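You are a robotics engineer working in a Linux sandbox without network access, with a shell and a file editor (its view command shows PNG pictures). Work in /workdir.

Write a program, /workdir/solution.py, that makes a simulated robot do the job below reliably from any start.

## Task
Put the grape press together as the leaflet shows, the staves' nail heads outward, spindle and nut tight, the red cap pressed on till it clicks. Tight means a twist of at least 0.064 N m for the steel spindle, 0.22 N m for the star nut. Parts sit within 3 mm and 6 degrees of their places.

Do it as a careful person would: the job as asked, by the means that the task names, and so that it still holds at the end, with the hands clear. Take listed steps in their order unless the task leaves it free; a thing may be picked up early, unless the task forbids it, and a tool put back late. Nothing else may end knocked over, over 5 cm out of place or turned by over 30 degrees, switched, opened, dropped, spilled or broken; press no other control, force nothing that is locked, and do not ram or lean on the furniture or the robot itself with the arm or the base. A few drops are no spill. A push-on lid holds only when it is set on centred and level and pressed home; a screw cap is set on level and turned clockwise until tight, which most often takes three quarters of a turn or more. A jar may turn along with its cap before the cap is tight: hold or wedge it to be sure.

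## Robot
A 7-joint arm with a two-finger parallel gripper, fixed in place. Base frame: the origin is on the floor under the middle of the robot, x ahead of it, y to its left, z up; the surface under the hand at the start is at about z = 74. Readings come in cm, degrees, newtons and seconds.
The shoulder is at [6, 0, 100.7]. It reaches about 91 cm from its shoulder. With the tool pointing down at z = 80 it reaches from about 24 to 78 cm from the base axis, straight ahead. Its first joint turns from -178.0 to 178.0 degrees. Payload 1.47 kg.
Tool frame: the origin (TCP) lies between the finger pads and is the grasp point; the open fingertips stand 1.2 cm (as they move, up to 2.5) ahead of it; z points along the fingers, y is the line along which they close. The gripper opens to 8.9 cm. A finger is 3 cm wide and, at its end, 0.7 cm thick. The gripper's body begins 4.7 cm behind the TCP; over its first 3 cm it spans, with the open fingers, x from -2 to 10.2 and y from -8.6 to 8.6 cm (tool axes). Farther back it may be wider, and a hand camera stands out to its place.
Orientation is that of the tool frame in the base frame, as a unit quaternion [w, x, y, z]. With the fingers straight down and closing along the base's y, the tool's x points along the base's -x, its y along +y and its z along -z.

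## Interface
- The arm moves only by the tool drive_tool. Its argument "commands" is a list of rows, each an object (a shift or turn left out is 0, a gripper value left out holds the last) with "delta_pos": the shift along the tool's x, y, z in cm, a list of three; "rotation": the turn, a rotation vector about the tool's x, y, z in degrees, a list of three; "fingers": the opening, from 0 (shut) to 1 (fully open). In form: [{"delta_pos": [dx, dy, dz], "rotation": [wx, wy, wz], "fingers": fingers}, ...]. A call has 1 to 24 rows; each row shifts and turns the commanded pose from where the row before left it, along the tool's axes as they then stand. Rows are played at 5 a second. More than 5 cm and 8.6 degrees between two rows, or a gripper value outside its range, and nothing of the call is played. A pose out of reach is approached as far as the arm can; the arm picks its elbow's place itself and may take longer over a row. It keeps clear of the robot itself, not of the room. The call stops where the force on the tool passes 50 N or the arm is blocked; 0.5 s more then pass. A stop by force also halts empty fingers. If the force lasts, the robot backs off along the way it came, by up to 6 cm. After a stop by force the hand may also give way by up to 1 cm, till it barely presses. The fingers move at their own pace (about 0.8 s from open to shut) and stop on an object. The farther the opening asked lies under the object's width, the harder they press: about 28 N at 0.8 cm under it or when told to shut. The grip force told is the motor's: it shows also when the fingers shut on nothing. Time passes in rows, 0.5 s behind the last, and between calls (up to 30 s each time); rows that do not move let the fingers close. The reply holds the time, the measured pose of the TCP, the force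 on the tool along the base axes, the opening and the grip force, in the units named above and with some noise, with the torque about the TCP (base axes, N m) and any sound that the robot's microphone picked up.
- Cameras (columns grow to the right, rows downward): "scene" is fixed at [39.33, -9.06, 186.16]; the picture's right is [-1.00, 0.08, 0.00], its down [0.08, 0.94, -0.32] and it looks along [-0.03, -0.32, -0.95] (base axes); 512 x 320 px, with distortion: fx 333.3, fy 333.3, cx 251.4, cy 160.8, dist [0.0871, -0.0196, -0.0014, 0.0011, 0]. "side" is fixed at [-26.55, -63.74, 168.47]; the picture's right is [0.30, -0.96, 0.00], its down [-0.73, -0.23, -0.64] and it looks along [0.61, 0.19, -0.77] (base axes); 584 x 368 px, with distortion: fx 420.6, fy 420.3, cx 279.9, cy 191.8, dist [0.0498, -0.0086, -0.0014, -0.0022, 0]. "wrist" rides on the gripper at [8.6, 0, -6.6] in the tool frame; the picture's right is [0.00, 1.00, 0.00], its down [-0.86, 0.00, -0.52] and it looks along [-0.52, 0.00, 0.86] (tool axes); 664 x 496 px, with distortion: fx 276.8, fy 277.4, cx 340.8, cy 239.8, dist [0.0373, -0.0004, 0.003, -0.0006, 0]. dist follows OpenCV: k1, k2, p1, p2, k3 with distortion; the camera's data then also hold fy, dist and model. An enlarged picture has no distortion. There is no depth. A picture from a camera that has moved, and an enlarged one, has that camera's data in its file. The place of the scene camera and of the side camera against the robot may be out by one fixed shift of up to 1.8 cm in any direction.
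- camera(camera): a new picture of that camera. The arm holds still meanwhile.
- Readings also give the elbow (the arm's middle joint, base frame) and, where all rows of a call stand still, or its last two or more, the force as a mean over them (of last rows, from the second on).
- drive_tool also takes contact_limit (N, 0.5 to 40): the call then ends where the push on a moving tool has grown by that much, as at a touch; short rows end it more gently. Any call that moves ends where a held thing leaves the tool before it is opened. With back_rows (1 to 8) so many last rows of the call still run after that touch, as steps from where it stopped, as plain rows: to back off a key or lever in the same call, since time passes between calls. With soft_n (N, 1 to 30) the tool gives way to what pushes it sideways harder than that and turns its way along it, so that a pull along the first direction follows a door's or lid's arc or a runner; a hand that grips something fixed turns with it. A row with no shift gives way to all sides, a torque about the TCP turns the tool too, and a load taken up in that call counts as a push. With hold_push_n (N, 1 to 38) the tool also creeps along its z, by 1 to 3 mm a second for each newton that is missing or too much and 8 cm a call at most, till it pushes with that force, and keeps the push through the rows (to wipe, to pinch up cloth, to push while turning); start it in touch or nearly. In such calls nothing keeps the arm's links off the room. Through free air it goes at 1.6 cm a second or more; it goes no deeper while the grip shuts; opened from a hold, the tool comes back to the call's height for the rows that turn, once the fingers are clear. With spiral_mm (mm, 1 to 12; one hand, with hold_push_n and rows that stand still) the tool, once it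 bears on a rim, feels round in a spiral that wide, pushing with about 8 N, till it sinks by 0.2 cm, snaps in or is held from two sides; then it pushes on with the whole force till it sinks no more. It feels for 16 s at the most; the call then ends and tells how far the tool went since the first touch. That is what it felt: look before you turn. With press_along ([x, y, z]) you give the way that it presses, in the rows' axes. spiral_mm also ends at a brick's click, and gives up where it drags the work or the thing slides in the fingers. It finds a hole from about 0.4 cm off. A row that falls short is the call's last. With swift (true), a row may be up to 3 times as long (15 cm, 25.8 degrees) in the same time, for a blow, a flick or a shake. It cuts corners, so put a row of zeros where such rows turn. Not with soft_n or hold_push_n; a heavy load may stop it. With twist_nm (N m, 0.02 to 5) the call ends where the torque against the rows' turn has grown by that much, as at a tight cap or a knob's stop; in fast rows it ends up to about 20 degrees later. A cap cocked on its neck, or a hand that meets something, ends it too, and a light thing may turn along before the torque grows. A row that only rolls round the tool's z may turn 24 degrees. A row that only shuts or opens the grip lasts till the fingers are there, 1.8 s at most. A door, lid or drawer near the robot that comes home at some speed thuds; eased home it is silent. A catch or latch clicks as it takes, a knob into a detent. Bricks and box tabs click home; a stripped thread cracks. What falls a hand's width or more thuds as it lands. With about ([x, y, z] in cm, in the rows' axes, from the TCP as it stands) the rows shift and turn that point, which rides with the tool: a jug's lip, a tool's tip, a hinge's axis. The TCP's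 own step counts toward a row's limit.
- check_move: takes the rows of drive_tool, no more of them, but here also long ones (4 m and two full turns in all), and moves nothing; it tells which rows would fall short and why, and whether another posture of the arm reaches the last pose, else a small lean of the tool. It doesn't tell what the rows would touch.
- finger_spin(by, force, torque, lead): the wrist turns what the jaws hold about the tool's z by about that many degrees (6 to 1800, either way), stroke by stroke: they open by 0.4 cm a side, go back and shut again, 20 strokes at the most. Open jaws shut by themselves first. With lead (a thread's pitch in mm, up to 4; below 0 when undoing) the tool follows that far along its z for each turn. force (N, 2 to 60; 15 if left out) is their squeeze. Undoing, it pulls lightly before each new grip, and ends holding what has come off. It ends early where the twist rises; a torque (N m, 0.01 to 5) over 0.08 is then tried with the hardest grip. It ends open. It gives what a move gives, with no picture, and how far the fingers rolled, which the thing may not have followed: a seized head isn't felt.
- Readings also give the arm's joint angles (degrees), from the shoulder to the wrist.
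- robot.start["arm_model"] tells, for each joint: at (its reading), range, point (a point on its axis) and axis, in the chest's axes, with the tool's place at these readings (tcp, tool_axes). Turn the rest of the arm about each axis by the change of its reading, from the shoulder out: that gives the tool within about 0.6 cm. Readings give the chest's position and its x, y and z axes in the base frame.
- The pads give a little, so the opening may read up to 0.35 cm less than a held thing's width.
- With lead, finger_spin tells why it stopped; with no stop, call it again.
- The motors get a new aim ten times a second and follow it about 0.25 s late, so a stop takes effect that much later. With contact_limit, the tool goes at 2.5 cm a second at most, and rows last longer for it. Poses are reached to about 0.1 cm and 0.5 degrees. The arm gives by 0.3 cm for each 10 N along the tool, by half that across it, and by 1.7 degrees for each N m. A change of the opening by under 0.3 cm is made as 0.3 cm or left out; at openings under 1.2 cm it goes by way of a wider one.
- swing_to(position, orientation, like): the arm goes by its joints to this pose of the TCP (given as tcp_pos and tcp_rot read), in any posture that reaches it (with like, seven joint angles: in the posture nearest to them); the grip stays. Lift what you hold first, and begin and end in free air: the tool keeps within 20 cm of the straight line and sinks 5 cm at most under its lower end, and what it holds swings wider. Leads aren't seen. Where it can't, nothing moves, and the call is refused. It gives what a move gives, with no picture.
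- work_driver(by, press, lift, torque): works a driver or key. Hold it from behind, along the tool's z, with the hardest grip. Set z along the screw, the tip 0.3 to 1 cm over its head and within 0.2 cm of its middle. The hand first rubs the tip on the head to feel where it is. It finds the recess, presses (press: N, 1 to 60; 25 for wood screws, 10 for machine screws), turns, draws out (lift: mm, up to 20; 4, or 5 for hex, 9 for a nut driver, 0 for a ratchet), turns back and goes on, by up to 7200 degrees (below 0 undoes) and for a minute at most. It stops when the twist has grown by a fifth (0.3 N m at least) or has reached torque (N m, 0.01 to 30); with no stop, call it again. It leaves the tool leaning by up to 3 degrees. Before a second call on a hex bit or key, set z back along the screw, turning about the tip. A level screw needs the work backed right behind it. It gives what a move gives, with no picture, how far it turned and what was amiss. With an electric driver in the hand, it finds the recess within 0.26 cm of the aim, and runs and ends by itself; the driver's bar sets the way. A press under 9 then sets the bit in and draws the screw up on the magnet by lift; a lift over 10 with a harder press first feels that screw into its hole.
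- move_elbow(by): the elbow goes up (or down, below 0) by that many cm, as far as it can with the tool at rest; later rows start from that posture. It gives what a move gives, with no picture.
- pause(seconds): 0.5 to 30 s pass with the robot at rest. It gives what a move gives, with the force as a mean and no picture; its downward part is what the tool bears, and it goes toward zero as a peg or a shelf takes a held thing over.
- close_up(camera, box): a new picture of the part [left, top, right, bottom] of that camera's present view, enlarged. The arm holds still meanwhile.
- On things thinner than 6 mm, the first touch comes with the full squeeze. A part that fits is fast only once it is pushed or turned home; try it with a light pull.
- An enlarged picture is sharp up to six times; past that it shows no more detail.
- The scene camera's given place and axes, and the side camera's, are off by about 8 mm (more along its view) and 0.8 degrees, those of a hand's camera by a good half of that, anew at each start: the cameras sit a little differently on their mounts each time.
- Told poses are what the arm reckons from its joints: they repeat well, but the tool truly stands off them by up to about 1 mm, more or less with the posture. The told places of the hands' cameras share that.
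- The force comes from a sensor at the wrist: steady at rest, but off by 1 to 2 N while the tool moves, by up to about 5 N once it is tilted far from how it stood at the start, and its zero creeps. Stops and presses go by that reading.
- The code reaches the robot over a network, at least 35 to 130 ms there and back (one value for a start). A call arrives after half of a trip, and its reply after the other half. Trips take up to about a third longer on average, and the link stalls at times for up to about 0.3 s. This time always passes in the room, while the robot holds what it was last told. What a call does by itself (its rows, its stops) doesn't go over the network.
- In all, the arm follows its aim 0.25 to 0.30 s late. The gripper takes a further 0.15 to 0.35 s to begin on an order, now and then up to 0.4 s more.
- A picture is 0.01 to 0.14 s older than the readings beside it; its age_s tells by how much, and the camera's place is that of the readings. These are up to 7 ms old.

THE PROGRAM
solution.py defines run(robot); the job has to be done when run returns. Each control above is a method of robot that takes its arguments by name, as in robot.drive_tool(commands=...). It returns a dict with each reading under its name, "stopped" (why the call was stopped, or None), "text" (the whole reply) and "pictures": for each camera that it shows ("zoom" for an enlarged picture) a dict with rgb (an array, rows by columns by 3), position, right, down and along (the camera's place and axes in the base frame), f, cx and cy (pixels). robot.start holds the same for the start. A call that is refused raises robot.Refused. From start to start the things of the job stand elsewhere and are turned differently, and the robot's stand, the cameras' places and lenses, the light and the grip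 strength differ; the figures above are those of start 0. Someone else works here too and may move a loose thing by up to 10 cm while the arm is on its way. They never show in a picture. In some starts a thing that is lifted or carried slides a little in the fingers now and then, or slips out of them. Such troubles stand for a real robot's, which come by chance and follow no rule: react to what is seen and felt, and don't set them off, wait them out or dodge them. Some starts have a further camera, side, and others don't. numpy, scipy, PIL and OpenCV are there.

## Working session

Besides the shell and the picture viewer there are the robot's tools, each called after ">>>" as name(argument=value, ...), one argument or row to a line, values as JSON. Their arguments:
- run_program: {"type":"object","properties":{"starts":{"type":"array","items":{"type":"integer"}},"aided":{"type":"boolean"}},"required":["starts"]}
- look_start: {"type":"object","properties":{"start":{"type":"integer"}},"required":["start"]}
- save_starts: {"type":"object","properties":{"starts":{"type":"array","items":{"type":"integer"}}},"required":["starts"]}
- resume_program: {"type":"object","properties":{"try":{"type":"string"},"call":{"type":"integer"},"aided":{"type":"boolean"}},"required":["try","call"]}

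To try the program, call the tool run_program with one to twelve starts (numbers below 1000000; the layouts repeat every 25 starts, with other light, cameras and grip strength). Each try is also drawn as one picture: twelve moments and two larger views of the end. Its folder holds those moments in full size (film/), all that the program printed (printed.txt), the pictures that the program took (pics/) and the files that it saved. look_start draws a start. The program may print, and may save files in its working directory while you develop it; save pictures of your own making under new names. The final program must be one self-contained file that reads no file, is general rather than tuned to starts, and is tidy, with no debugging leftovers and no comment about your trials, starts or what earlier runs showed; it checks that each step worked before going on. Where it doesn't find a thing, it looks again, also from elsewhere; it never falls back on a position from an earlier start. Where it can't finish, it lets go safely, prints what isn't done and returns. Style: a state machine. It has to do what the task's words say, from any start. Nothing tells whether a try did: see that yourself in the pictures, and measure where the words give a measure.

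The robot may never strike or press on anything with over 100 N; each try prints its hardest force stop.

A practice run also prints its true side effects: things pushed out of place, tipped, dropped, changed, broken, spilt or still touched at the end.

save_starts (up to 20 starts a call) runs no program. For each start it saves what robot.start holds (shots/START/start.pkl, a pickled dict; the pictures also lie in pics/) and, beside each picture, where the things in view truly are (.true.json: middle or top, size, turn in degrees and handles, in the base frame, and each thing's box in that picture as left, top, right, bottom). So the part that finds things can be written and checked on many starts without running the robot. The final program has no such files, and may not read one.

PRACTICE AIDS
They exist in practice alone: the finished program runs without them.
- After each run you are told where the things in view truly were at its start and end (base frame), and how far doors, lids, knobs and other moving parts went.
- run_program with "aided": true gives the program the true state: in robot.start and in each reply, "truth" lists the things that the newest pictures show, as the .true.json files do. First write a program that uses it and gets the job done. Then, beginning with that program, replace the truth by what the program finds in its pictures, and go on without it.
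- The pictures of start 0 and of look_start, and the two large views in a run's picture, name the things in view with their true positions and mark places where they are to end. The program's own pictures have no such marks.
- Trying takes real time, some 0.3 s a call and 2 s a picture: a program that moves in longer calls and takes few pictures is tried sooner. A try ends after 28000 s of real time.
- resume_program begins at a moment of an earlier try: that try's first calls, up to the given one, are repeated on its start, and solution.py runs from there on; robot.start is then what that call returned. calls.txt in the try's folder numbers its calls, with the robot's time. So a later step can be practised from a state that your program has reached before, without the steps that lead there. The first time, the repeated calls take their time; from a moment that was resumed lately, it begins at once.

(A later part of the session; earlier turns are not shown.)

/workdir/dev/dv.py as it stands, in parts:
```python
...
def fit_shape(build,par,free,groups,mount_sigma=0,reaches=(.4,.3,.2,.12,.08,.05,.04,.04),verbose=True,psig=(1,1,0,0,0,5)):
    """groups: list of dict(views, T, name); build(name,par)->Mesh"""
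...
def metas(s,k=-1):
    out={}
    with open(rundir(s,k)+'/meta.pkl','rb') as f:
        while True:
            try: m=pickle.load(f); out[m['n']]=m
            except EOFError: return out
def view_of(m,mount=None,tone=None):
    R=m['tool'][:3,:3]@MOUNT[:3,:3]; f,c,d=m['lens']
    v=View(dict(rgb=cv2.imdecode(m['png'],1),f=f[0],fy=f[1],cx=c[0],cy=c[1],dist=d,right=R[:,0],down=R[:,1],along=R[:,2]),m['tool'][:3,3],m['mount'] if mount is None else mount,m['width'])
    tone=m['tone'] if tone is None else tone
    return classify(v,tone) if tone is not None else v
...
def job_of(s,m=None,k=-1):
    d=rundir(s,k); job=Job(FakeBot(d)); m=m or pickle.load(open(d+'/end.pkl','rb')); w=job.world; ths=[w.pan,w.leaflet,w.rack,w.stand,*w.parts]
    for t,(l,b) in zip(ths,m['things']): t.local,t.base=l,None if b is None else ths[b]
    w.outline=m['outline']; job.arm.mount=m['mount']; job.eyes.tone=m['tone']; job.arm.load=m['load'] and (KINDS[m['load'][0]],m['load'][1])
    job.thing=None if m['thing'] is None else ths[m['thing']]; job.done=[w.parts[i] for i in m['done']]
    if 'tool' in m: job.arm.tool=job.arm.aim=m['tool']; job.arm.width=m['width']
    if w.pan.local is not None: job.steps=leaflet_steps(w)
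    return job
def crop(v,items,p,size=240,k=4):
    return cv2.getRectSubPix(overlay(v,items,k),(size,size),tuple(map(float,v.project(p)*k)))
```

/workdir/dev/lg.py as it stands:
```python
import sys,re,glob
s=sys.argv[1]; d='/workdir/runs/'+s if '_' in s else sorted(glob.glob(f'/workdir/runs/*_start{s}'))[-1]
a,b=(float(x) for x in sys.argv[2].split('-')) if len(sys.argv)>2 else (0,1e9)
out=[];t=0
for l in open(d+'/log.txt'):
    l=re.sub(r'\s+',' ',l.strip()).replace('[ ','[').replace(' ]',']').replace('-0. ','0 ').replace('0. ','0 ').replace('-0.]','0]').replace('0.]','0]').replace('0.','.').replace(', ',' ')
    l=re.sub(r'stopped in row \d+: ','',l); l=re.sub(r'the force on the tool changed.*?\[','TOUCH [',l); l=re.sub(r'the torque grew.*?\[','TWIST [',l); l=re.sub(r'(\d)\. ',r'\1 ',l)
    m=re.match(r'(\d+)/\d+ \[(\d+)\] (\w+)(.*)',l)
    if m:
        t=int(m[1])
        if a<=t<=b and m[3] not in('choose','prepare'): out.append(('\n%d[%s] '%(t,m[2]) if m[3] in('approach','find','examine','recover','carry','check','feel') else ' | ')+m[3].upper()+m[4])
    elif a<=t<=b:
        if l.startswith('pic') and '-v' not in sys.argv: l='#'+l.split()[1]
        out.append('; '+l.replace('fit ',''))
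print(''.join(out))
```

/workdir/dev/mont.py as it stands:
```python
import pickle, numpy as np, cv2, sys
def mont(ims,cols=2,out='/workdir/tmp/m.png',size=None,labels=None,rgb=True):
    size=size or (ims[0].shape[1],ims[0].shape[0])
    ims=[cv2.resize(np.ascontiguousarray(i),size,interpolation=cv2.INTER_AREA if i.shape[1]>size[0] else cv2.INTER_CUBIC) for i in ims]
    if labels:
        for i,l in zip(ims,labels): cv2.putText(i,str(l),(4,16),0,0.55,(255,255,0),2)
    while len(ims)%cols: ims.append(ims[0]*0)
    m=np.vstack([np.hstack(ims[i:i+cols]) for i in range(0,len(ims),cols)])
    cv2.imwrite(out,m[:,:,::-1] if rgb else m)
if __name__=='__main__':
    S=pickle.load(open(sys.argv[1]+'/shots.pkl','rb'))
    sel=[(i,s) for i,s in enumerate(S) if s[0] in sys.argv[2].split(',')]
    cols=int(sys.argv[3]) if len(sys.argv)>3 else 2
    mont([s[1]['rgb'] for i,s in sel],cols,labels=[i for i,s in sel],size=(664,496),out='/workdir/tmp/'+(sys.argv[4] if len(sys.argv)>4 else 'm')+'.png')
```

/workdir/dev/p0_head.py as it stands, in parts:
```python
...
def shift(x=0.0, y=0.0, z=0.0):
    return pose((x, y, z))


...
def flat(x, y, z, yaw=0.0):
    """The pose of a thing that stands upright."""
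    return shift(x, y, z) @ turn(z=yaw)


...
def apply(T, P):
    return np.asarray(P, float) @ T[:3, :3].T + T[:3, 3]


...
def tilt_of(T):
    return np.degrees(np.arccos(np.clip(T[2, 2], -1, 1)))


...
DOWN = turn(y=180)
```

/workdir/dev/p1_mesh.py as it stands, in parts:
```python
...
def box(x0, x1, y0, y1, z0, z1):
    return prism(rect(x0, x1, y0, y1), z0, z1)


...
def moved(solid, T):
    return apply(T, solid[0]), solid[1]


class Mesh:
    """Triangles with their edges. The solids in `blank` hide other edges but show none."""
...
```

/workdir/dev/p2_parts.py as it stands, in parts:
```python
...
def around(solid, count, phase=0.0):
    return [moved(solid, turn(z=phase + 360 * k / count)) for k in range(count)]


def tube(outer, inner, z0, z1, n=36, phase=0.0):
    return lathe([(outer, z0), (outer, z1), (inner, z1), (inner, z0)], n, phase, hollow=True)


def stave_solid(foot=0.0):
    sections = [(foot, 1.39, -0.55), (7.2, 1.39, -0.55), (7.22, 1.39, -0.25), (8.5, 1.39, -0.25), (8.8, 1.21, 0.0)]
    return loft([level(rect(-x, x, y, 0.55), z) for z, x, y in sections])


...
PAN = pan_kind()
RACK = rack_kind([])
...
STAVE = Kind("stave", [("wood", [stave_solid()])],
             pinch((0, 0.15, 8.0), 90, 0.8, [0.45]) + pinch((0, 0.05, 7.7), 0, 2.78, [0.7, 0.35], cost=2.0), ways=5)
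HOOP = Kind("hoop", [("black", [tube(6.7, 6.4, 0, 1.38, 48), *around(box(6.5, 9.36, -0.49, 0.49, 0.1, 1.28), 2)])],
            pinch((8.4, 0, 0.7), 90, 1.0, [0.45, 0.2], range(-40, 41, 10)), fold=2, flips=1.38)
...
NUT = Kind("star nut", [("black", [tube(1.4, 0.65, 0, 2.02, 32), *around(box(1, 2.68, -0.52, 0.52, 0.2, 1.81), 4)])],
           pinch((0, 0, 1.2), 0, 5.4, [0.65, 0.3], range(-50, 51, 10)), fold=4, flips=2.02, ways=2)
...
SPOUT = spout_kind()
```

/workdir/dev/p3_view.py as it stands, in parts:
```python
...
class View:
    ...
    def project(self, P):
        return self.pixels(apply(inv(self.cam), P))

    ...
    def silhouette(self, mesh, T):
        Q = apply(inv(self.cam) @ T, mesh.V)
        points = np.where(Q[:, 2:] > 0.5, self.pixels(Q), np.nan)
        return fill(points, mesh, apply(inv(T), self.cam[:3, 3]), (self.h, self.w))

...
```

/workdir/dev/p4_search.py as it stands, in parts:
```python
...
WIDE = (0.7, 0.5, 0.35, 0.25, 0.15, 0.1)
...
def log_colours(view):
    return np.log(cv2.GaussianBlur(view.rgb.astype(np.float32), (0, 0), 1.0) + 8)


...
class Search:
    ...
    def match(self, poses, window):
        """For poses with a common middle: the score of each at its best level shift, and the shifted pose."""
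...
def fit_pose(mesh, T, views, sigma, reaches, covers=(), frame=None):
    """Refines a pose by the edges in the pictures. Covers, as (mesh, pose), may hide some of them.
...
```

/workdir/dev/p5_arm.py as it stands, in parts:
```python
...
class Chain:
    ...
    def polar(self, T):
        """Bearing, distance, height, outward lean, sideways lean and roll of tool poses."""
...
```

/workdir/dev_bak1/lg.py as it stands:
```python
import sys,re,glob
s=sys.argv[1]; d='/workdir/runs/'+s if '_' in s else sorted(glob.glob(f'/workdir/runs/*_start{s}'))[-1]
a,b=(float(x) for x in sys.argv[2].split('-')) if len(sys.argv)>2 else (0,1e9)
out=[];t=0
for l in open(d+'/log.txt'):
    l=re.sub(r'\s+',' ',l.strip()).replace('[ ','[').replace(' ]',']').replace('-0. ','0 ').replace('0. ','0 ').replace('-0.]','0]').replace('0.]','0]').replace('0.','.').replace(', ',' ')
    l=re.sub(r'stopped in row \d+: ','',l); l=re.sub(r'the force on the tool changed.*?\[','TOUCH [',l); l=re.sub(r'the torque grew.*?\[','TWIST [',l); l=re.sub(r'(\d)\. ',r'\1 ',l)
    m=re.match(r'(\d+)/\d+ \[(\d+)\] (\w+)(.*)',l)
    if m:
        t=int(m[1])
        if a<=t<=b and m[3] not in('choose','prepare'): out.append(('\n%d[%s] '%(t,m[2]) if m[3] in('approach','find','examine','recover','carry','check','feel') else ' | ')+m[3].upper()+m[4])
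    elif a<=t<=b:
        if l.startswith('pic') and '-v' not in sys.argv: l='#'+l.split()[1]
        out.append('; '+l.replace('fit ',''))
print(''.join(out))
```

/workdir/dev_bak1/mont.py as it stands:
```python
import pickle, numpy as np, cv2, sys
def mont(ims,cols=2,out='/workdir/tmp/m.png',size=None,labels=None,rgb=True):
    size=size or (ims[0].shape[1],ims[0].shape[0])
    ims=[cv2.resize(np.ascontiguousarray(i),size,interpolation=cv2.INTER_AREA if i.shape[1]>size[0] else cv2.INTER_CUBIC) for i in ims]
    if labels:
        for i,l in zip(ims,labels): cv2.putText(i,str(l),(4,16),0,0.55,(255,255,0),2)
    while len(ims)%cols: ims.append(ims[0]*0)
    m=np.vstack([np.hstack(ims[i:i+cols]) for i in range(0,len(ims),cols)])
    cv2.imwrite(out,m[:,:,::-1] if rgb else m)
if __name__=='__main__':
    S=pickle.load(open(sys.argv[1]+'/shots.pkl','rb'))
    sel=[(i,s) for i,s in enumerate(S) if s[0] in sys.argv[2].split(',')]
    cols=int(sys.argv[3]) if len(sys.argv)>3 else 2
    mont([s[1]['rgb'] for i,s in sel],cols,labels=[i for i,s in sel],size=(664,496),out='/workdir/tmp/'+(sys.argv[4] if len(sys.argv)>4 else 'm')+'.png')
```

```bash
cd /workdir/dev; for s in 1 2 3 5 6 8 9 11; do echo "== $s"; python lg.py $s | grep "\[19\]" | grep -v "RECOVER$" | sed 's/; spout r.90[^;]*//2g' | cut -c1-250 | head -9; done; cat > t18.py <<'E'
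from dv import *
ims=[]
for s in (2,6,11):
    M=metas(s); job=job_of(s); sp=job.world.parts[9]; T=sp.pose
    print(s,T[:3,3],'tilt',tilt_of(T),'down in part',-T[2,:3],'polar',job.arm.chain.polar(shift(*sp.middle)@DOWN)[:3], 'xaxis bearing',np.degrees(np.arctan2(T[1,0],T[0,0])))
    ns=[n for n in M if M[n]['state']=='examine' and M[n]['thing']==13][-3:]
    for n in ns:
        v=view_of(M[n]); ims.append(crop(v,[(SPOUT.mesh,T)],sp.middle,400,2))
mont(ims,3,size=(300,300))
for r in SPOUT.rests: print(-r[2,:3],round(tilt_of(r)),apply(r,SPOUT.centre)[2])
E
python t18.py
```

```text
== 1
1090[19] EXAMINE; #80; #81; #82; spout r.90 s.88 [0 .01 .07] [-.2 -.3 .9]
1106[19] APPROACH spout w2.5 o4.1 take [56 73 77 7 -2 16.] leave [86 66 77 6 4 -34.] -> table; #83; spout r.70 s.86 [.07 .04 0] [0 0 .3] | GRASP
1126[19] CARRY w 2.6 F [0 -.5 -.3]; #84; spout r.25 s.67 [-.06 .04 .07] [.1 .5 -.3] | LOWER | RELEASE [0 .08 .02] F [.4 -1.2 3.4]
1136[19] CHECK
1138[19] APPROACH spout w2.5 o4.1 take [86 67 77 -11 -7 -34.] leave [33 62 83 1 -10 82.] -> pan; #85; spout r.70 s.87 [.03 .07 0] [0 0 -.2] | GRASP
1148[19] CARRY w 2.6 F [.1 -.9 .2]; #86; spout r.25 s.77 [0 .08 .02] [0 .1 -.6]; pan+ r.25 s.80 [.09 .03 0] [0 0 .1] | LOWER; stop TOUCH [58.02 34.09 84.66] F [-1.0 -1.2 .5] M [.11 .01 .07] w 2.6 | LOWER [-.03 0]; stop TOUCH [58.01 34.09 84.54] F [-.
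1169[19] FEEL [-.03 .01 1.27] F [-.9 -1.1 -.2] | LOWER [.03 -.15] | RELEASE [.03 -.13 -.25] F [-3 -.4 8.9]
1190[19] CHECK; #87; pan+ r.25 s.68 [.02 -.04 -.01] [0 0 0]; spout r.50 s.90 [.03 .01 .12] [-.2 .8 -.1] | REVIEW; #88; #89; #90; pan+ r.25 s.81 [-.01 .03 0] [0 0 -.1]; stave r.50 s.88 [-.06 -.03 .2] [.2 -.5 -.1]; pan+ r.25 s.79 [0 0 0] [0 0 0]; stave
== 2
941[19] EXAMINE; #68; #69; #70; spout r.90 s.87 [.02 -.04 .06] [-.1 .7 -.3]; TROUBLE there is no way to grip the spout
956[19] RECOVER; TROUBLE there is no way to grip the spout
960[19] RECOVER; TROUBLE there is no way to grip the spout
962[19] RECOVER; TROUBLE there is no way to grip the spout
964[19] RECOVER; TROUBLE there is no way to grip the spout
966[19] RECOVER; TROUBLE there is no way to grip the spout
969[19] RECOVER | LET_GO | PARK | REPORT
== 3
998[19] EXAMINE; #83; #84; #85; spout r.90 s.75 [-.02 -.16 .31] [-1.9 1 .5]
1012[19] APPROACH spout w2.5 o4.1 take [83 39 77 14 -16 -134.] leave [35 60 83 0 0 88.] -> pan; #86; spout r.70 s.76 [-.24 .06 0] [0 0 -.7] | GRASP
1025[19] CARRY w 2.61 F [-.1 -.1 .2]; #87; spout r.25 s.76 [0 .03 .14] [0 2.5 -.1]; pan+ r.25 s.81 [-.11 .02 0] [0 0 .1] | LOWER; stop TOUCH [55.21 35.04 92.34] F [-.1 -.6 1.4] M [.08 -.01 .0] w 2.61
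1044[19] FEEL [.05 .04 9.51] F [-.1 -.6 1.4]
1045[19] CARRY w 2.61 F [-.1 -.5 -.2]; #88; spout r.25 s.76 [-.02 .01 .02] [0 -.3 .1]; pan+ r.25 s.77 [.01 .01 0] [0 0 0] | LOWER; stop TOUCH [55.27 34.96 92.31] F [.0 -.6 .9] M [.1 .01 .0] w 2.61
1050[19] FEEL [.08 -.04 9.45] F [0 -.6 .9]
1051[19] CARRY w 2.61 F [-.1 -.4 -.1]; #89; spout r.25 s.79 [-.01 0 .01] [0 -.4 0]; pan+ r.25 s.77 [.02 .01 0] [0 0 0] | LOWER [.09 -.11]; stop TOUCH [55.35 34.88 84.36] F [-.8 -.2 .2] M [.03 .0 .01] w 2.61 | LOWER [.14 -.11]; stop TOUCH [55.35 34.83
1063[19] FEEL [.15 -.17 1.53] F [-.7 -.1 .1]; stop it sank and bears again or is held from two sides; the commanded pose is now the measured o [55.18 34.84 83.1] F [-.8 .1 .9] M [.03 .0 -.06] w 2.61 | LOWER [-.02 -.16]; stop TOUCH [55.2 34.88 83.06] 
1069[19] CHECK; #90; pan+ r.25 s.68 [.02 .01 0] [0 0 -.1]; spout r.50 s.83 [.01 -.04 .17] [.9 .2 -.2] | REVIEW; #91; #92; #93; pan+ r.25 s.80 [-.03 .01 0] [0 0 0]; stave r.50 s.82 [-.01 0 .11] [.1 -.2 -.1]; pan+ r.25 s.80 [0 0 0] [0 0 0]; stave r.50 
== 5
979[19] EXAMINE; #73; #74; #75; spout r.90 s.60 [.12 -.01 .01] [-.4 1 .9]
993[19] APPROACH spout w2.5 o4.1 take [89 66 78 -3 0 -28.] leave [89 65 78 -2 -1 -31.] -> table; #76; spout r.70 s.83 [-.02 0 0] [0 0 .8] | GRASP
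1010[19] CARRY w 2.58 F [-.4 -.5 -1.4]; #77; spout r.25 s.75 [.07 .03 .08] [.1 .9 .2] | LOWER; stop TOUCH [7.48 64.85 77.82] F [-.4 -.3 -.4] M [.01 -.06 -.01] w 2.58 | RELEASE [-.05 .08 .15] F [-.4 -.3 -.4]
1019[19] CHECK
1020[19] APPROACH spout w2.5 o4.1 take [90 67 77 -11 -6 -30] leave [42 61 83 1 -10 87.] -> pan; #78; spout r.70 s.81 [-.01 -.02 0] [0 0 .2] | GRASP
1031[19] CARRY w 2.58 F [-.3 -.2 -1.3]; #79; spout r.25 s.68 [.05 .04 .04] [0 .4 -.3]; pan+ r.25 s.80 [.09 .09 0] [0 0 -.1] | LOWER; stop TOUCH [5.97 41.01 84.58] F [-.6 -.3 -1.0] M [.04 -.04 .0] w 2.58 | LOWER [-.02 -.02]; stop TOUCH [5.9 41.05 84.5
1052[19] FEEL [-.09 .02 1.42] F [-.7 .1 -.9]; stop it sank and bears again or is held from two sides; the commanded pose is now the measured o [5.95 4.81 82.91] F [-1.3 1.0 -.9] M [.08 .0 -.03] w 2.58 | LOWER [-.04 -.22] | RELEASE [-.06 -.12 -.18] F 
1065[19] CHECK; #80; pan+ r.25 s.74 [-.02 -.07 0] [0 0 .1]; spout r.50 s.83 [.04 -.06 .19] [-.3 .9 -.5] | REVIEW; #81; #82; #83; pan+ r.25 s.75 [-.03 .06 0] [0 0 0]; stave r.50 s.80 [.01 -.08 .04] [.9 0 -.4]; pan+ r.25 s.75 [0 0 0] [0 0 0]; stave r.5
== 6
881[19] EXAMINE; #66; #67; #68; spout r.90 s.87 [0 .1 .14] [2.7 -1.1 -.8]; TROUBLE there is no way to grip the spout
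895[19] RECOVER; TROUBLE there is no way to grip the spout
902[19] RECOVER; TROUBLE there is no way to grip the spout
908[19] RECOVER; TROUBLE there is no way to grip the spout
913[19] RECOVER; TROUBLE there is no way to grip the spout
919[19] RECOVER; TROUBLE there is no way to grip the spout
924[19] RECOVER | LET_GO | PARK | REPORT
== 8
940[19] EXAMINE; #66; #67; #68; spout r.90 s.70 [.09 -.17 .45] [-2.9 0 2.4]
957[19] APPROACH spout w2.5 o4.1 take [36 66 78 -4 0 46.] leave [38 65 78 -2 2 38.] -> table; #69; spout r.70 s.79 [.07 .09 0] [0 0 -.1] | GRASP
976[19] CARRY w 2.59 F [.9 -.1 -.6]; #70; spout r.25 s.46 [.18 .02 -.01] [.2 .4 -.1]; spout r.70 s.50 [.2 .02 .09] [.2 4.3 0]; spout r.70 s.52 [-.14 .02 .02] [-.1 .1 1.]; spout r.70 s.56 [-.52 0 -.04] [-.1 -4.3 .3]; spout r.70 s.51 [.21 .02 -.14] [.1
983[19] FEEL [.08 .05 .49] F [.6 -.1 .2]
984[19] CARRY w 2.59 F [.7 -.2 -.8]; #71; spout r.25 s.51 [.03 .01 -.03] [.2 .1 -.2]; spout r.70 s.53 [.05 0 .08] [.2 4.1 -.1]; spout r.70 s.56 [-.31 .02 .03] [.1 -.6 .8]; spout r.70 s.73 [-.44 .06 -.28] [.4 -1.3 -.4]; spout r.70 s.51 [.06 0 -.15] [0
991[19] CHECK
992[19] APPROACH spout w2.5 o4.1 take [37 67 77 -10 8 37.] leave [-7 63 83 1 -10 84.] -> pan; #72; spout r.70 s.94 [.13 0 0] [0 0 .1] | GRASP
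1002[19] CARRY w 2.59 F [.8 -.3 -.5]; #73; spout r.25 s.42 [.01 -.02 -.01] [0 -.2 .1]; spout r.70 s.63 [.06 .09 -.05] [-.2 .1 -1.2]; spout r.70 s.41 [-.29 .03 -.12] [.2 -2.8 -.3]; spout r.70 s.50 [-.34 .02 -.42] [.2 -3.6 -.1]; spout r.70 s.49 [-.23 .
1019[19] FEEL [.03 .09 1.42] F [.8 -.3 -.3]; stop it sank and bears again or is held from two sides; the commanded pose is now the measured o [68.47 -7.97 82.98] F [.8 -.3 .7] M [.05 .11 -.04] w 2.59 | LOWER [.07 -.04]; stop TOUCH [68.42 -7.92 83.04]
== 9
1100[19] EXAMINE; #85; #86; #87; spout r.90 s.70 [.16 .17 .07] [5.3 -3 2.1]
1116[19] APPROACH spout w2.5 o4.1 take [96 51 78 -10 -21 -49.] leave [48 58 83 0 0 92.] -> pan; #88; spout r.70 s.77 [-.15 .08 0] [0 0 .1] | GRASP
1128[19] CARRY w 2.66 F [-1.1 .4 -1.3]; #89; spout r.25 s.43 [.04 -.01 -.01] [-.1 -.8 .2]; spout r.70 s.41 [.05 -.01 -.02] [-.2 -1.4 .7]; spout r.70 s.57 [-.38 .01 .13] [.1 -2.4 -.3]; spout r.70 s.57 [-.3 0 -.03] [0 2.1 0]; spout r.70 s.46 [.15 0 .06
1152[19] FEEL [.02 -.03 1.29] F [-.2 0 -.7]; stop it sank and bears again or is held from two sides; the commanded pose is now the measured o [44.91 42.53 83.13] F [-.6 .5 .0] M [.03 -.08 -.01] w 2.59 | LOWER [-.09 .09] | RELEASE [-.13 .13 -.43] F [-
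1158[19] CHECK; #90; pan+ r.25 s.83 [.03 -.02 -.01] [0 0 -.1]; spout r.50 s.80 [.03 -.04 .17] [-.4 0 -.2] | REVIEW; #91; #92; #93; pan+ r.25 s.77 [-.07 .04 0] [0 0 -.1]; stave r.50 s.86 [-.03 .02 .08] [0 -.4 -.1]; pan+ r.25 s.77 [0 0 0] [0 0 0]; stav
== 11
1012[19] EXAMINE; #81; #82; #83; spout r.90 s.65 [.12 .07 .22] [1 -3.5 -.6]; TROUBLE there is no way to grip the spout
1028[19] RECOVER; TROUBLE there is no way to grip the spout
1045[19] RECOVER; TROUBLE there is no way to grip the spout
1060[19] RECOVER; TROUBLE there is no way to grip the spout
1075[19] RECOVER; TROUBLE there is no way to grip the spout
1092[19] RECOVER; TROUBLE there is no way to grip the spout
1107[19] RECOVER | LET_GO | PARK | REPORT
2 [79.209 38.071 75.833] tilt 22.538926066448845 down in part [ 0.383  0.013 -0.924] polar [26.758 81.738 75.443] xaxis bearing -100.56354098819591
6 [37.104 35.855 75.278] tilt 64.3053934968569 down in part [-0.006  0.901 -0.434] polar [47.673 48.127 75.342] xaxis bearing -16.846763234491416
11 [25.723 39.471 75.923] tilt 19.354257575954485 down in part [ 0.331 -0.022 -0.943] polar [61.9   44.613 75.605] xaxis bearing -4.081386640607295
[ 0.386 -0.    -0.922] 23 1.3813782628694513
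[-0.    -0.922 -0.387] 67 1.2033651392278486
[-0.     0.922 -0.387] 67 1.2033651392278488
[-0.  1. -0.] 90 1.2500000000000002
[-0. -1. -0.] 90 1.2500000000000004
[-0. -0.  1.] 180 1.3291009308357824
```

View /workdir/tmp/m.png

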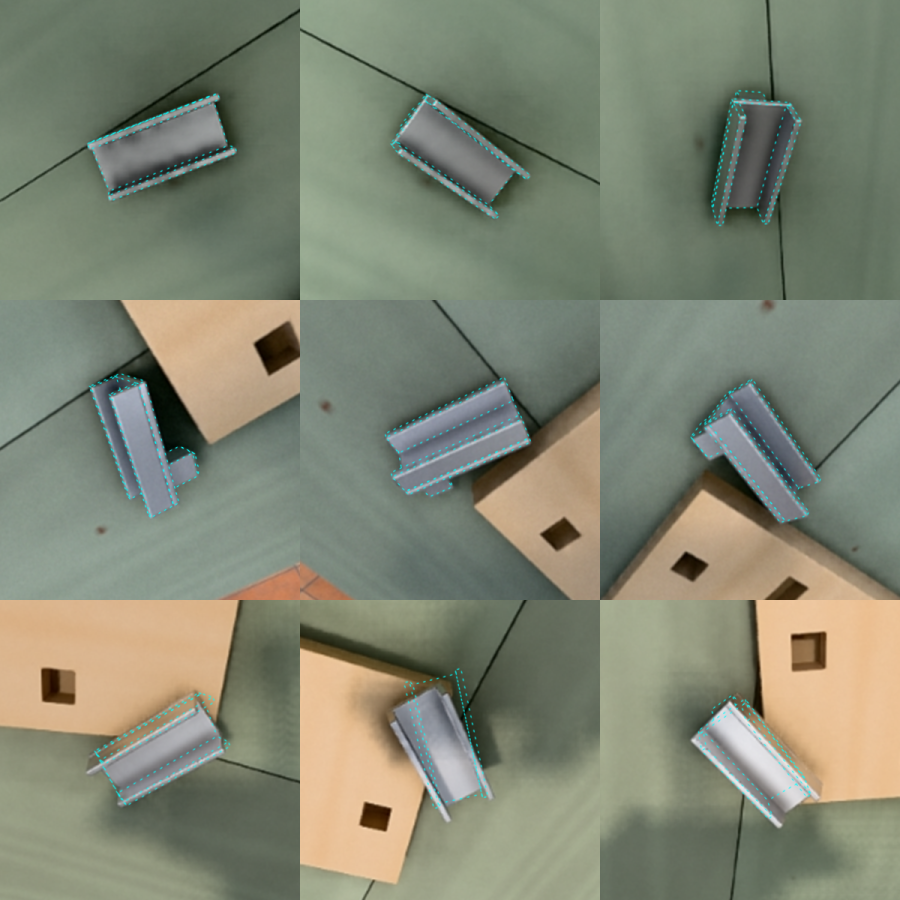

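```bash
cd /workdir/dev; python lg.py 0 300-420 | sed 's/; stave r.90[^;]*//3g' | cut -c1-420 | tail -12; echo; python lg.py 11 | grep -B1 -A6 "slipped" | sed 's/; [a-z ]* r.[79]0[^;]*//3g' | cut -c1-420; cat > t19.py <<'E'
from dv import *
M=metas(0); ns=[n for n in M if M[n]['state'] in('trace_drop','find','examine')]
print([(n,M[n]['state']) for n in ns])
job=job_of(0); ims=[]
for n in ns[:6]:
    v=view_of(M[n]); ims.append(crop(v,[],np.array([62.3,-24,79.]),520,2))
mont(ims,3,size=(360,360),labels=ns[:6])
E
python t19.py
```

```text
320[3] CHECK; #20; pan+ r.25 s.78 [.01 .01 -.01] [0 0 0]; stave r.50 s.88 [-.01 .01 .13] [-.2 -.1 .2]
322[4] APPROACH stave w.8 o2.4 take [-21 59 85 -4 -9 114.] leave [-43 67 91 6 8 -53.] -> pan; #21; rack+ r.25 s.84 [-.03 -.05 -.05] [0 0 0]; stave r.25 s.88 [.01 0 0] [.1 .1 .3] | GRASP
334[4] CARRY w .8 F [.5 .1 -.2]; stop the held thing left the tool; the commanded pose is now the measured one [6.61 -24.94 93.18] F [.4 .2 .1] M [-.02 .07 .0] w .0; TROUBLE it slipped out of the fingers | TRACE_DROP; #22; #23; rack+ r.25 s.69 [.06 0 -.04] [0 0 0]; stave r.50 s.30 [-.07 .04 -.05] [-.5 -.7 0]
347[4] FIND; #24; #25; stave r.70 s.42 [.23 -.08 0] [0 0 -.9]; stave r.70 s.44 [-.01 .25 0] [0 0 .5]; stave r.70 s.32 [.19 -.04 0] [0 0 -.5]; stave r.70 s.35 [.12 .01 0] [0 0 -1.7]; stave r.70 s.47 [.05 .06 0] [0 0 -.6]; stave r.70 s.41 [-.05 -.05 0] [0 0 1.5]; stave r.70 s.64 [-.07 .72 0] [0 0 -2.8]
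357[4] EXAMINE; #26; #27; #28; stave r.90 s.25 [.2 -.08 -.03] [3.4 -.4 6.4]; stave r.90 s.22 [.15 .19 .11] [1.3 1.3 3.1]
370[4] FIND; #29; #30; stave r.70 s.39 [.01 .13 0] [0 0 0]; stave r.70 s.39 [.21 .01 0] [0 0 -.9]; stave r.70 s.47 [.17 0 0] [0 0 -1.2]; stave r.70 s.38 [.13 .04 0] [0 0 -1.1]; stave r.70 s.46 [.1 .14 0] [0 0 -2.7]; stave r.70 s.39 [.1 .12 0] [0 0 -.3]; stave r.70 s.45 [-.02 .5 0] [0 0 .5]
380[4] APPROACH stave w.8 o2.4 take [-16 61 85 -5 -9 119.] leave [-43 67 91 6 8 -53.] -> pan; #31; rack+ r.25 s.89 [-.03 -.01 -.05] [0 0 -.1]; stave r.25 s.97 [-.01 -.02 0] [.1 0 -.2] | GRASP
392[4] CARRY w .8 F [.5 .5 -.4]; #32; stave r.25 s.91 [.02 0 0] [.1 .3 .1]; pan+ r.25 s.79 [.03 .01 -.01] [0 0 .1] | LOWER | RELEASE [.04 -.01 .97] F [.5 .3 -.2]
407[4] CHECK; #33; pan+ r.25 s.73 [-.01 .03 -.01] [0 0 0]; stave r.50 s.94 [.02 .02 .06] [-.1 .3 -.1]
409[5] APPROACH stave w.8 o2.4 take [-23 63 85 4 9 -68.] leave [-35 65 91 9 -4 27.] -> pan; #34; rack+ r.25 s.88 [.01 .05 -.04] [0 0 .1]; stave r.25 s.52 [-.03 .06 0] [-.3 0 .2] | GRASP; stop TOUCH [63.92 -24.79 86.13] F [.4 .0 .9] M [-.03 .05 -.01] w 2.4; TROUBLE the fingers met something on their way to the stave
417[5] RECOVER
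419[5] APPROACH stave w.8 o2.4 take [-23 63 85 4 9 -68.] leave [-35 65 91 9 -4 27.] -> pan; #35; rack+ r.25 s.86 [0 .02 -.04] [0 0 0]; stave r.25 s.52 [-.01 .01 0] [0 0 .2]

236[1] APPROACH drain grid w2.2 o3.8 take [17 71 79 36 -4 7.] leave [38 59 86 35 -6 10] -> pan; #12; drain grid r.70 s.94 [.06 -.07 0] [0 0 -.2] | GRASP
255[1] CARRY w 2.16 F [-.4 0 -.4]; stop the held thing left the tool; the commanded pose is now the measured one [74.46 2.44 8.62] F [-.3 .1 -.4] M [.0 -.07 -.01] w 1.15; TROUBLE it slipped out of the fingers | TRACE_DROP; #13; #14; drain grid r.50 s.66 [.16 -.1 -.26] [.9 1.1 0]
267[1] FIND; #15; #16; drain grid r.70 s.81 [0 .06 .03] [0 0 -.1]; drain grid r.70 s.52 [-.08 .01 0] [0 0 -.4]
276[1] EXAMINE; #17; #18; #19; drain grid r.90 s.86 [.01 -.02 .04] [.1 -.1 0]; drain grid r.90 s.43 [.14 -.02 -.22] [.6 3.3 1.]
287[1] APPROACH drain grid w2.2 o3.8 take [17 72 79 36 -4 7.] leave [38 59 86 35 -6 10] -> pan; #20; drain grid r.70 s.95 [.05 -.01 -.01] [0 0 -.1] | GRASP
307[1] CARRY w 2.21 F [-.1 .1 -1.]; #21; drain grid r.25 s.91 [-.05 .01 .07] [-.1 -.1 -.1]; pan+ r.25 s.75 [.06 .06 0] [0 0 0] | LOWER | RELEASE [.06 .06 -.03] F [-.1 -.4 -.9]
322[1] CHECK; #22; pan+ r.25 s.70 [.04 0 -.01] [0 0 0]; drain grid r.50 s.91 [-.05 .04 -.01] [-.3 -.8 0]
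324[2] APPROACH stave w.8 o2.4 take [61 52 85 0 0 -85.] leave [38 66 91 0 0 81.] -> pan; #23; rack+ r.25 s.88 [.02 .06 -.01] [0 0 0]; stave r.25 s.89 [-.01 .04 0] [.2 -.3 0] | GRASP
[(22, 'trace_drop'), (23, 'trace_drop'), (24, 'find'), (25, 'find'), (26, 'examine'), (27, 'examine'), (28, 'examine'), (29, 'find'), (30, 'find')]
```

View /workdir/tmp/m.png

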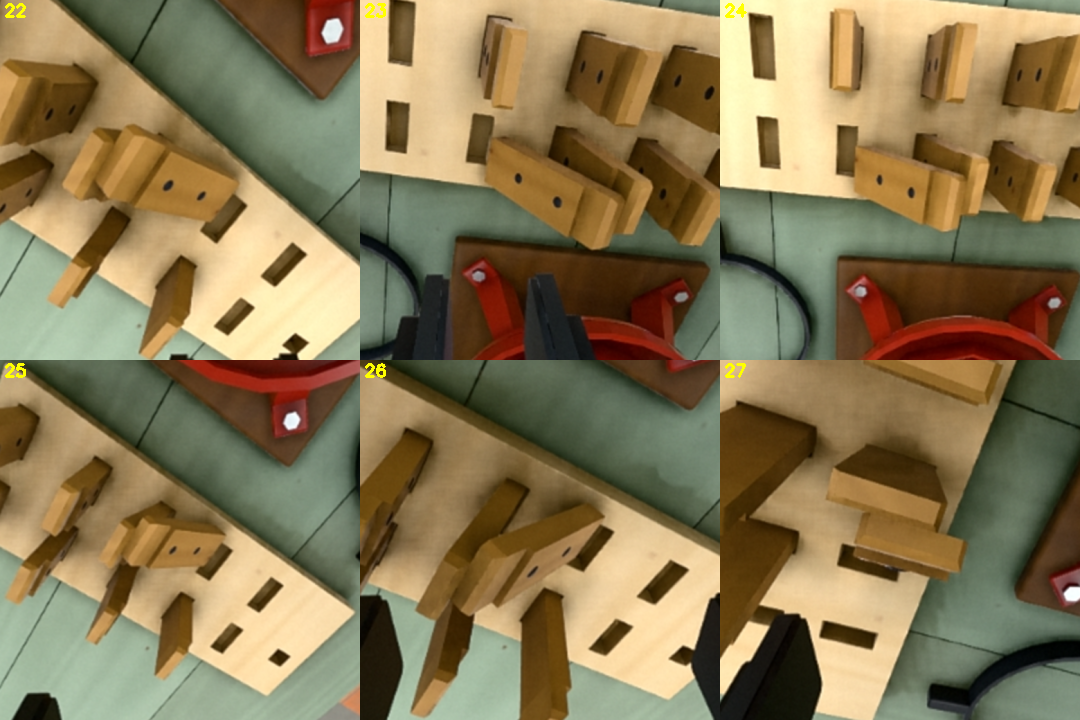

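```bash
cd /workdir/dev; cat > st.py <<'E'
import sys,re,glob,collections
import numpy as np
run=sys.argv[1]; feels=collections.defaultdict(list); chk=collections.defaultdict(list); app=collections.defaultdict(list); held=collections.defaultdict(list); n=collections.Counter()
for d in sorted(glob.glob(f'/workdir/runs/{run}_start*')):
    s=d.split('start')[1]; kind=st=None; first=False
    for l in open(d+'/log.txt'):
        m=re.match(r'(\d+)/\d+ \[(\d+)\] (\w+) ?(.*)',l)
        if m:
            st=m[3]; first=True
            if st=='approach': kind=m[4].split(' w')[0]; n[kind]+=1
            if st=='feel': feels[kind].append(s+':'+m[4].split(']')[0].split()[-1])
            continue
        m=re.match(r'\s+fit (.*?) r(\S+) s(\S+) \[(.*?)\] \[(.*?)\]',l)
        if m and (m[1]==kind and first or st=='review' and '+' not in m[1]):
            v=[float(m[3])]+[float(x) for x in (m[4]+' '+m[5]).split()]; first=False
            if st=='review': chk['R '+m[1]].append(v)
            else: {'check':chk,'approach':app,'carry':held}.get(st,collections.defaultdict(list))[kind].append(v)
np.set_printoptions(precision=2,suppress=True,linewidth=200)
print('feel',{k:(n[k],' '.join(v)) for k,v in feels.items()})
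for name,D in(('check',chk),('approach',app),('held',held)):
    for k,v in D.items():
        v=np.array(v); print(name,k,len(v),'share p0/10/50',np.percentile(v[:,0],[0,10,50]),'xyz mean',v[:,1:4].mean(0),'max',abs(v[:,1:4]).max(0),'rot',abs(v[:,4:]).max().round(1))
E
python st.py 023; python lg.py 3 | grep -B3 -A3 "not to be seen" | sed 's/; [a-z ]* r.[79]0[^;]*//4g' | cut -c1-420
```

```text
feel {'spout': (8, '1:1.27 3:9.51 3:9.45 3:1.53 5:1.42 8:0.49 8:1.42 9:1.29'), 'spindle': (14, '10:2.81 9:-0.13 9:1.51 9:2. 9:2.32 9:2.79 9:3.08 9:3.23 9:3.57'), 'stave': (104, '11:1.27 11:1.26 11:1.3 5:1.24 7:1.36 7:1.22 9:1.31'), 'cap': (9, '5:0.46 8:0.51'), 'pressing board': (22, '9:1.53 9:1.7'), 'star nut': (15, '9:2.11')}
check spindle 10 share p0/10/50 [0.85 0.88 0.91] xyz mean [-0.01  0.    0.05] max [0.06 0.07 0.14] rot 0.6
check drain grid 10 share p0/10/50 [0.82 0.84 0.91] xyz mean [-0.02  0.    0.  ] max [0.06 0.06 0.14] rot 0.8
check stave 93 share p0/10/50 [0.61 0.77 0.88] xyz mean [-0.    0.    0.01] max [0.03 0.04 0.13] rot 0.7
check hoop 9 share p0/10/50 [0.83 0.83 0.89] xyz mean [-0.   -0.01 -0.05] max [0.04 0.06 0.1 ] rot 0.7
check pressing board 18 share p0/10/50 [0.81 0.86 0.95] xyz mean [ 0.01  0.02 -0.12] max [0.1  0.09 0.29] rot 0.6
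check thrust plate 9 share p0/10/50 [0.83 0.85 0.89] xyz mean [ 0.01  0.01 -0.02] max [0.04 0.1  0.09] rot 1.2
check star nut 8 share p0/10/50 [0.42 0.43 0.46] xyz mean [ 0.   -0.    0.02] max [0.02 0.04 0.07] rot 0.6
check cap 8 share p0/10/50 [0.83 0.84 0.89] xyz mean [-0.01 -0.01  0.02] max [0.09 0.02 0.08] rot 1.1
check cup 8 share p0/10/50 [0.87 0.87 0.89] xyz mean [-0.01 -0.02  0.07] max [0.07 0.1  0.12] rot 1.1
check spout 5 share p0/10/50 [0.78 0.79 0.83] xyz mean [ 0.03 -0.03  0.17] max [0.05 0.06 0.2 ] rot 0.9
check R stave 50 share p0/10/50 [0.63 0.74 0.82] xyz mean [-0.    0.01  0.1 ] max [0.06 0.08 0.21] rot 0.9
check R hoop 5 share p0/10/50 [0.76 0.78 0.85] xyz mean [-0.02 -0.    0.  ] max [0.16 0.09 0.04] rot 1.2
check R cap 5 share p0/10/50 [0.76 0.78 0.82] xyz mean [-0.02  0.01  0.  ] max [0.07 0.02 0.05] rot 1.0
check R cup 5 share p0/10/50 [0.83 0.85 0.89] xyz mean [ 0.02 -0.02  0.16] max [0.06 0.05 0.23] rot 0.6
check R spout 5 share p0/10/50 [0.68 0.72 0.85] xyz mean [-0.02 -0.    0.07] max [0.03 0.06 0.13] rot 0.9
approach spindle 14 share p0/10/50 [0.54 0.57 0.87] xyz mean [0.03 0.03 0.  ] max [0.23 0.22 0.  ] rot 0.4
approach drain grid 13 share p0/10/50 [0.19 0.92 0.95] xyz mean [ 0.04 -0.05 -0.  ] max [0.2  0.23 0.01] rot 0.3
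approach stave 104 share p0/10/50 [0.49 0.79 0.89] xyz mean [0.   0.01 0.  ] max [0.06 0.07 0.  ] rot 0.6
approach hoop 12 share p0/10/50 [0.8  0.83 0.88] xyz mean [ 0.   -0.06 -0.01] max [0.23 0.18 0.03] rot 0.5
approach thrust plate 11 share p0/10/50 [0.73 0.75 0.8 ] xyz mean [-0.01 -0.03  0.  ] max [0.22 0.11 0.01] rot 0.2
approach star nut 15 share p0/10/50 [0.46 0.49 0.71] xyz mean [-0.01 -0.04  0.  ] max [0.17 0.36 0.  ] rot 1.9
approach pressing board 22 share p0/10/50 [0.76 0.79 0.85] xyz mean [ 0.03 -0.07 -0.  ] max [0.24 0.2  0.01] rot 0.6
approach cap 9 share p0/10/50 [0.85 0.86 0.87] xyz mean [-0.01 -0.06  0.  ] max [0.21 0.12 0.  ] rot 0.1
approach cup 8 share p0/10/50 [0.82 0.82 0.84] xyz mean [-0.03 -0.09 -0.01] max [0.19 0.24 0.01] rot 0.2
approach spout 8 share p0/10/50 [0.76 0.77 0.82] xyz mean [-0.01  0.04  0.  ] max [0.24 0.09 0.  ] rot 0.8
held spindle 20 share p0/10/50 [0.57 0.64 0.7 ] xyz mean [0.   0.01 0.  ] max [0.1  0.06 0.02] rot 0.8
held drain grid 10 share p0/10/50 [0.81 0.83 0.9 ] xyz mean [-0.03  0.04  0.04] max [0.06 0.07 0.14] rot 0.6
held stave 104 share p0/10/50 [0.4  0.55 0.86] xyz mean [-0.02  0.02  0.01] max [0.11 0.08 0.03] rot 1.3
held hoop 12 share p0/10/50 [0.77 0.8  0.85] xyz mean [-0.03  0.04  0.04] max [0.06 0.1  0.13] rot 0.6
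held thrust plate 11 share p0/10/50 [0.78 0.81 0.87] xyz mean [-0.03  0.03  0.05] max [0.05 0.06 0.06] rot 0.7
held star nut 10 share p0/10/50 [0.35 0.42 0.68] xyz mean [-0.03  0.02  0.03] max [0.1  0.04 0.06] rot 0.5
held pressing board 24 share p0/10/50 [0.45 0.72 0.77] xyz mean [-0.03  0.02  0.03] max [0.13 0.06 0.07] rot 0.8
held cap 9 share p0/10/50 [0.32 0.42 0.88] xyz mean [-0.01  0.02  0.01] max [0.08 0.03 0.06] rot 0.9
held cup 8 share p0/10/50 [0.74 0.75 0.81] xyz mean [-0.11  0.02  0.09] max [0.19 0.06 0.12] rot 1.1
held spout 11 share p0/10/50 [0.42 0.43 0.68] xyz mean [0.03 0.02 0.03] max [0.18 0.08 0.14] rot 2.5
523[11] APPROACH stave w.8 o2.4 take [65 75 85 18 24 -53.] leave [49 56 91 6 29 -79.] -> pan; #42; rack+ r.25 s.98 [-.04 .02 -.02] [0 0 0]; stave r.25 s.94 [0 -.01 0] [-.1 0 .1] | GRASP
536[11] CARRY w .82 F [0 -.5 0]; #43; stave r.25 s.94 [.03 .01 .01] [.1 .1 0]; pan+ r.25 s.75 [-.05 .02 0] [0 0 .2] | LOWER; stop TOUCH [42.46 42.12 91.25] F [-.1 -.1 1.2] M [.01 .01 .02] w .82 | RELEASE [.07 -.03 .09] F [-.1 -.1 1.2]
549[11] CHECK; #44; pan+ r.25 s.74 [.04 -.01 -.01] [0 0 .1]; stave r.50 s.89 [.02 .03 .01] [-.4 .2 0]
551[12] FIND; #45; #46; #47; #48; #49; #50; #51; hoop r.70 s.44 [-.11 .01 -.01] [0 0 -.9]; hoop r.70 s.40 [.18 -.28 0] [0 0 -.2]; hoop r.70 s.45 [.14 -.03 0] [0 0 -1.4]; TROUBLE the hoop is not to be seen
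585[12] RECOVER
587[12] FIND; #52; #53; #54; #55; #56; hoop r.70 s.76 [-.15 .1 0] [0 0 -1.4]; hoop r.70 s.61 [-.06 .12 0] [0 0 .3]
605[12] EXAMINE; #57; #58; #59; hoop r.90 s.87 [.01 .14 -.01] [.2 -.3 -1.]; hoop r.90 s.54 [-.08 -.15 -.32] [1 -3.2 1.6]
```

```bash
cd /workdir/dev; cat > t20.py <<'E'
from dv import *
M=metas(3); ims=[]
T=flat(31.2,30.3,74,-37)
for n in (7,48,55):
    v=view_of(M[n]); ims.append(crop(v,[],T[:3,3],360,2)); 
v=view_of(M[48]); ims.append(cv2.getRectSubPix(cv2.resize(np.uint8(np.dstack([v.colours['black'],v.colours['table'],v.colours['free']])*255),None,fx=2,fy=2),(360,360),tuple(map(float,v.project(T[:3,3])*2))))
for s in (5,9):
    M=metas(s)
    for st in ('carry','check'):
        n=[n for n in M if M[n]['state']==st and M[n]['thing']==11][-1]; m=M[n]; v=view_of(m); job=job_of(s,m)
        T=v.tool@m['load'][1] if st=='carry' else job.thing.pose
        ims.append(crop(v,[(NUT.mesh,T)],T[:3,3],480,2))
mont(ims,4,size=(320,320))
E
python t20.py
```

```text
(no output)
```

View /workdir/tmp/m.png

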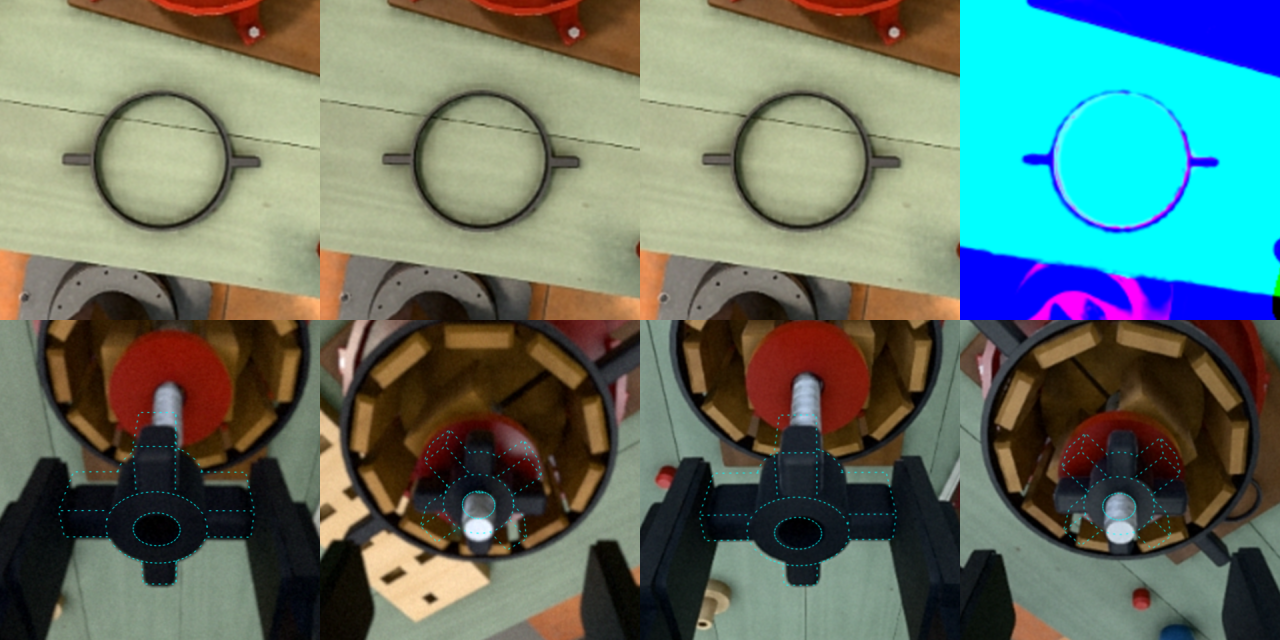

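```bash
cd /workdir/dev; cat > t21.py <<'E'
from dv import *
def vals(v,tone,mesh,T,others=()):
    m=v.silhouette(mesh,T)*(v.colours['free']>0)
    for o,U in others: m=m*(1-cv2.dilate(v.silhouette(o,U),np.ones((5,5),np.uint8)))
    m=cv2.erode(m.astype(np.uint8),np.ones((2,2),np.uint8))>0
    return (log_colours(v)-tone)[m]
for s in (0,1,2,3,5,6,7,8,9,10,11):
    M=metas(s); job=job_of(s,M[9]); w=job.world; tone=job.eyes.tone; V=[view_of(M[n],M[9]['mount'],tone) for n in (1,2,3,7,8)]
    out=[str(s)]
    hoop=w.parts[4].pose if s!=3 else flat(31.2,30.3,74,-37)
    L=np.vstack([vals(v,tone,HOOP.mesh,hoop) for v in V]); out+=['hoop light',np.percentile(L.mean(1),[25,50,90]).round(2),'u+v',np.percentile(L[:,0]+L[:,2]-2*L[:,1],[10,50]).round(2)]
    st=[(STAVE.mesh,t.pose) for t in w.parts[10:]]
    L=np.vstack([vals(v,tone,RACK.mesh,w.rack.pose,st) for v in V]); out+=['rack r-b',np.percentile(L[:,0]-L[:,2],[10,50,90]).round(2)]
    m=Mesh([moved(stave_solid(1.3),t.pose) for t in w.parts[10:]])
    L=np.vstack([vals(v,tone,m,np.eye(4)) for v in V]); out+=['stave',np.percentile(L[:,0]-L[:,2],[10,50,90]).round(2),'hue',np.percentile((L[:,0]-L[:,1])/(L[:,0]-L[:,2]),[10,50,90]).round(2)]
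    L=np.vstack([vals(v,tone,PAN.skins[0][1],w.pan.pose,[(PAN.skins[1][1],w.pan.pose)]) for v in V]); out+=['base',np.percentile(L[:,0]-L[:,2],[50]).round(2),'hue',np.percentile((L[:,0]-L[:,1])/(L[:,0]-L[:,2]),[10,50]).round(2)]
    print(*out)
# nut shape
groups=[]
for s in (1,2,3,5,6,8,9,11):
    M=metas(s)
    n=[n for n in M if M[n]['state']=='carry' and M[n]['thing']==11][-1]; m=M[n]; v=view_of(m); a=view_of(M[n-1]); job=job_of(s,M[n-1])
    if M[n-1]['state']=='approach':
        T,_=fit_pose(NUT.mesh,job.thing.pose,[a],(0.5,.5,.03,.2,.2,4),WIDE); groups.append(dict(views=[a],T=T,name='n',sig=(.3,.3,.02,0,0,3)))
    groups.append(dict(views=[v],T=v.tool@m['load'][1],name='n',sig=(.2,.2,.04,1,1,1)))
def build(name,p): return Mesh([tube(p['r'],p['h'],0,p['top'],32),*around(box(1,p['l'],-p['w'],p['w'],p['z0'],p['z1']),4)])
import io,contextlib
for z0 in (0.2,0.45):
  with contextlib.redirect_stdout(io.StringIO()) as o: fit_shape(build,dict(r=1.4,h=.65,top=2.02,l=2.68,w=.52,z0=z0,z1=1.81),['r','h','top','l','w','z0','z1'],groups,reaches=(.2,.15,.12,.08,.05,.04))
  print(*o.getvalue().split('\n')[:2])
E
python t21.py
```

```text
0 hoop light [-1.28 -0.93 -0.57] u+v [-0.17  0.1 ] rack r-b [0.34 0.46 0.88] stave [0.66 1.09 1.57] hue [0.32 0.41 0.55] base [1.08] hue [0.4  0.49]
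1 hoop light [-1.36 -0.92 -0.25] u+v [-0.05  0.14] rack r-b [0.31 0.42 0.89] stave [0.67 1.29 1.72] hue [0.3  0.38 0.55] base [1.13] hue [0.39 0.48]
2 hoop light [-1.33 -0.92 -0.58] u+v [-0.12  0.1 ] rack r-b [0.37 0.49 0.91] stave [0.72 1.26 1.78] hue [0.3  0.38 0.53] base [1.07] hue [0.41 0.5 ]
3 hoop light [-0.91 -0.52 -0.11] u+v [-0.13  0.12] rack r-b [0.22 0.41 0.82] stave [0.59 1.16 1.77] hue [0.3  0.4  0.58] base [0.82] hue [0.42 0.58]
5 hoop light [-1.11 -0.88 -0.59] u+v [-0.1   0.08] rack r-b [0.36 0.47 1.11] stave [0.69 1.14 1.61] hue [0.33 0.41 0.54] base [1.03] hue [0.42 0.51]
6 hoop light [-1.19 -0.76 -0.38] u+v [-0.03  0.14] rack r-b [0.37 0.45 0.75] stave [0.6  1.01 1.55] hue [0.35 0.46 0.6 ] base [0.77] hue [0.51 0.65]
7 hoop light [-1.56 -1.04 -0.59] u+v [-0.06  0.14] rack r-b [0.28 0.44 0.64] stave [0.64 1.25 1.79] hue [0.31 0.4  0.58] base [1.06] hue [0.39 0.49]
8 hoop light [-1.29 -0.93 -0.61] u+v [-0.22  0.08] rack r-b [0.36 0.48 0.87] stave [0.68 1.13 1.68] hue [0.3  0.41 0.55] base [1.1] hue [0.39 0.48]
9 hoop light [-1.19 -0.8  -0.49] u+v [-0.11  0.12] rack r-b [0.34 0.45 0.69] stave [0.63 1.01 1.48] hue [0.34 0.45 0.58] base [0.85] hue [0.47 0.58]
10 hoop light [-1.32 -0.99 -0.65] u+v [-0.17  0.09] rack r-b [0.36 0.47 0.9 ] stave [0.7  1.19 1.68] hue [0.3  0.39 0.53] base [1.13] hue [0.39 0.47]
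11 hoop light [-1.19 -0.72 -0.21] u+v [-0.08  0.12] rack r-b [0.29 0.42 0.93] stave [0.66 1.28 1.76] hue [0.31 0.38 0.56] base [1.1] hue [0.39 0.48]
inl 0.7303212142605012 med 0.3145103435841978 {'r': (1.391, 0.008), 'h': (0.639, 0.006), 'top': (1.993, 0.022), 'l': (2.614, 0.011), 'w': (0.491, 0.006), 'z0': (-0.092, 0.037), 'z1': (1.865, 0.023)}
inl 0.8060714285714285 med 0.26088535988803074 {'r': (1.39, 0.008), 'h': (0.639, 0.006), 'top': (1.992, 0.022), 'l': (2.614, 0.01), 'w': (0.488, 0.006), 'z0': (0.65, 0.027), 'z1': (1.865, 0.023)}
```

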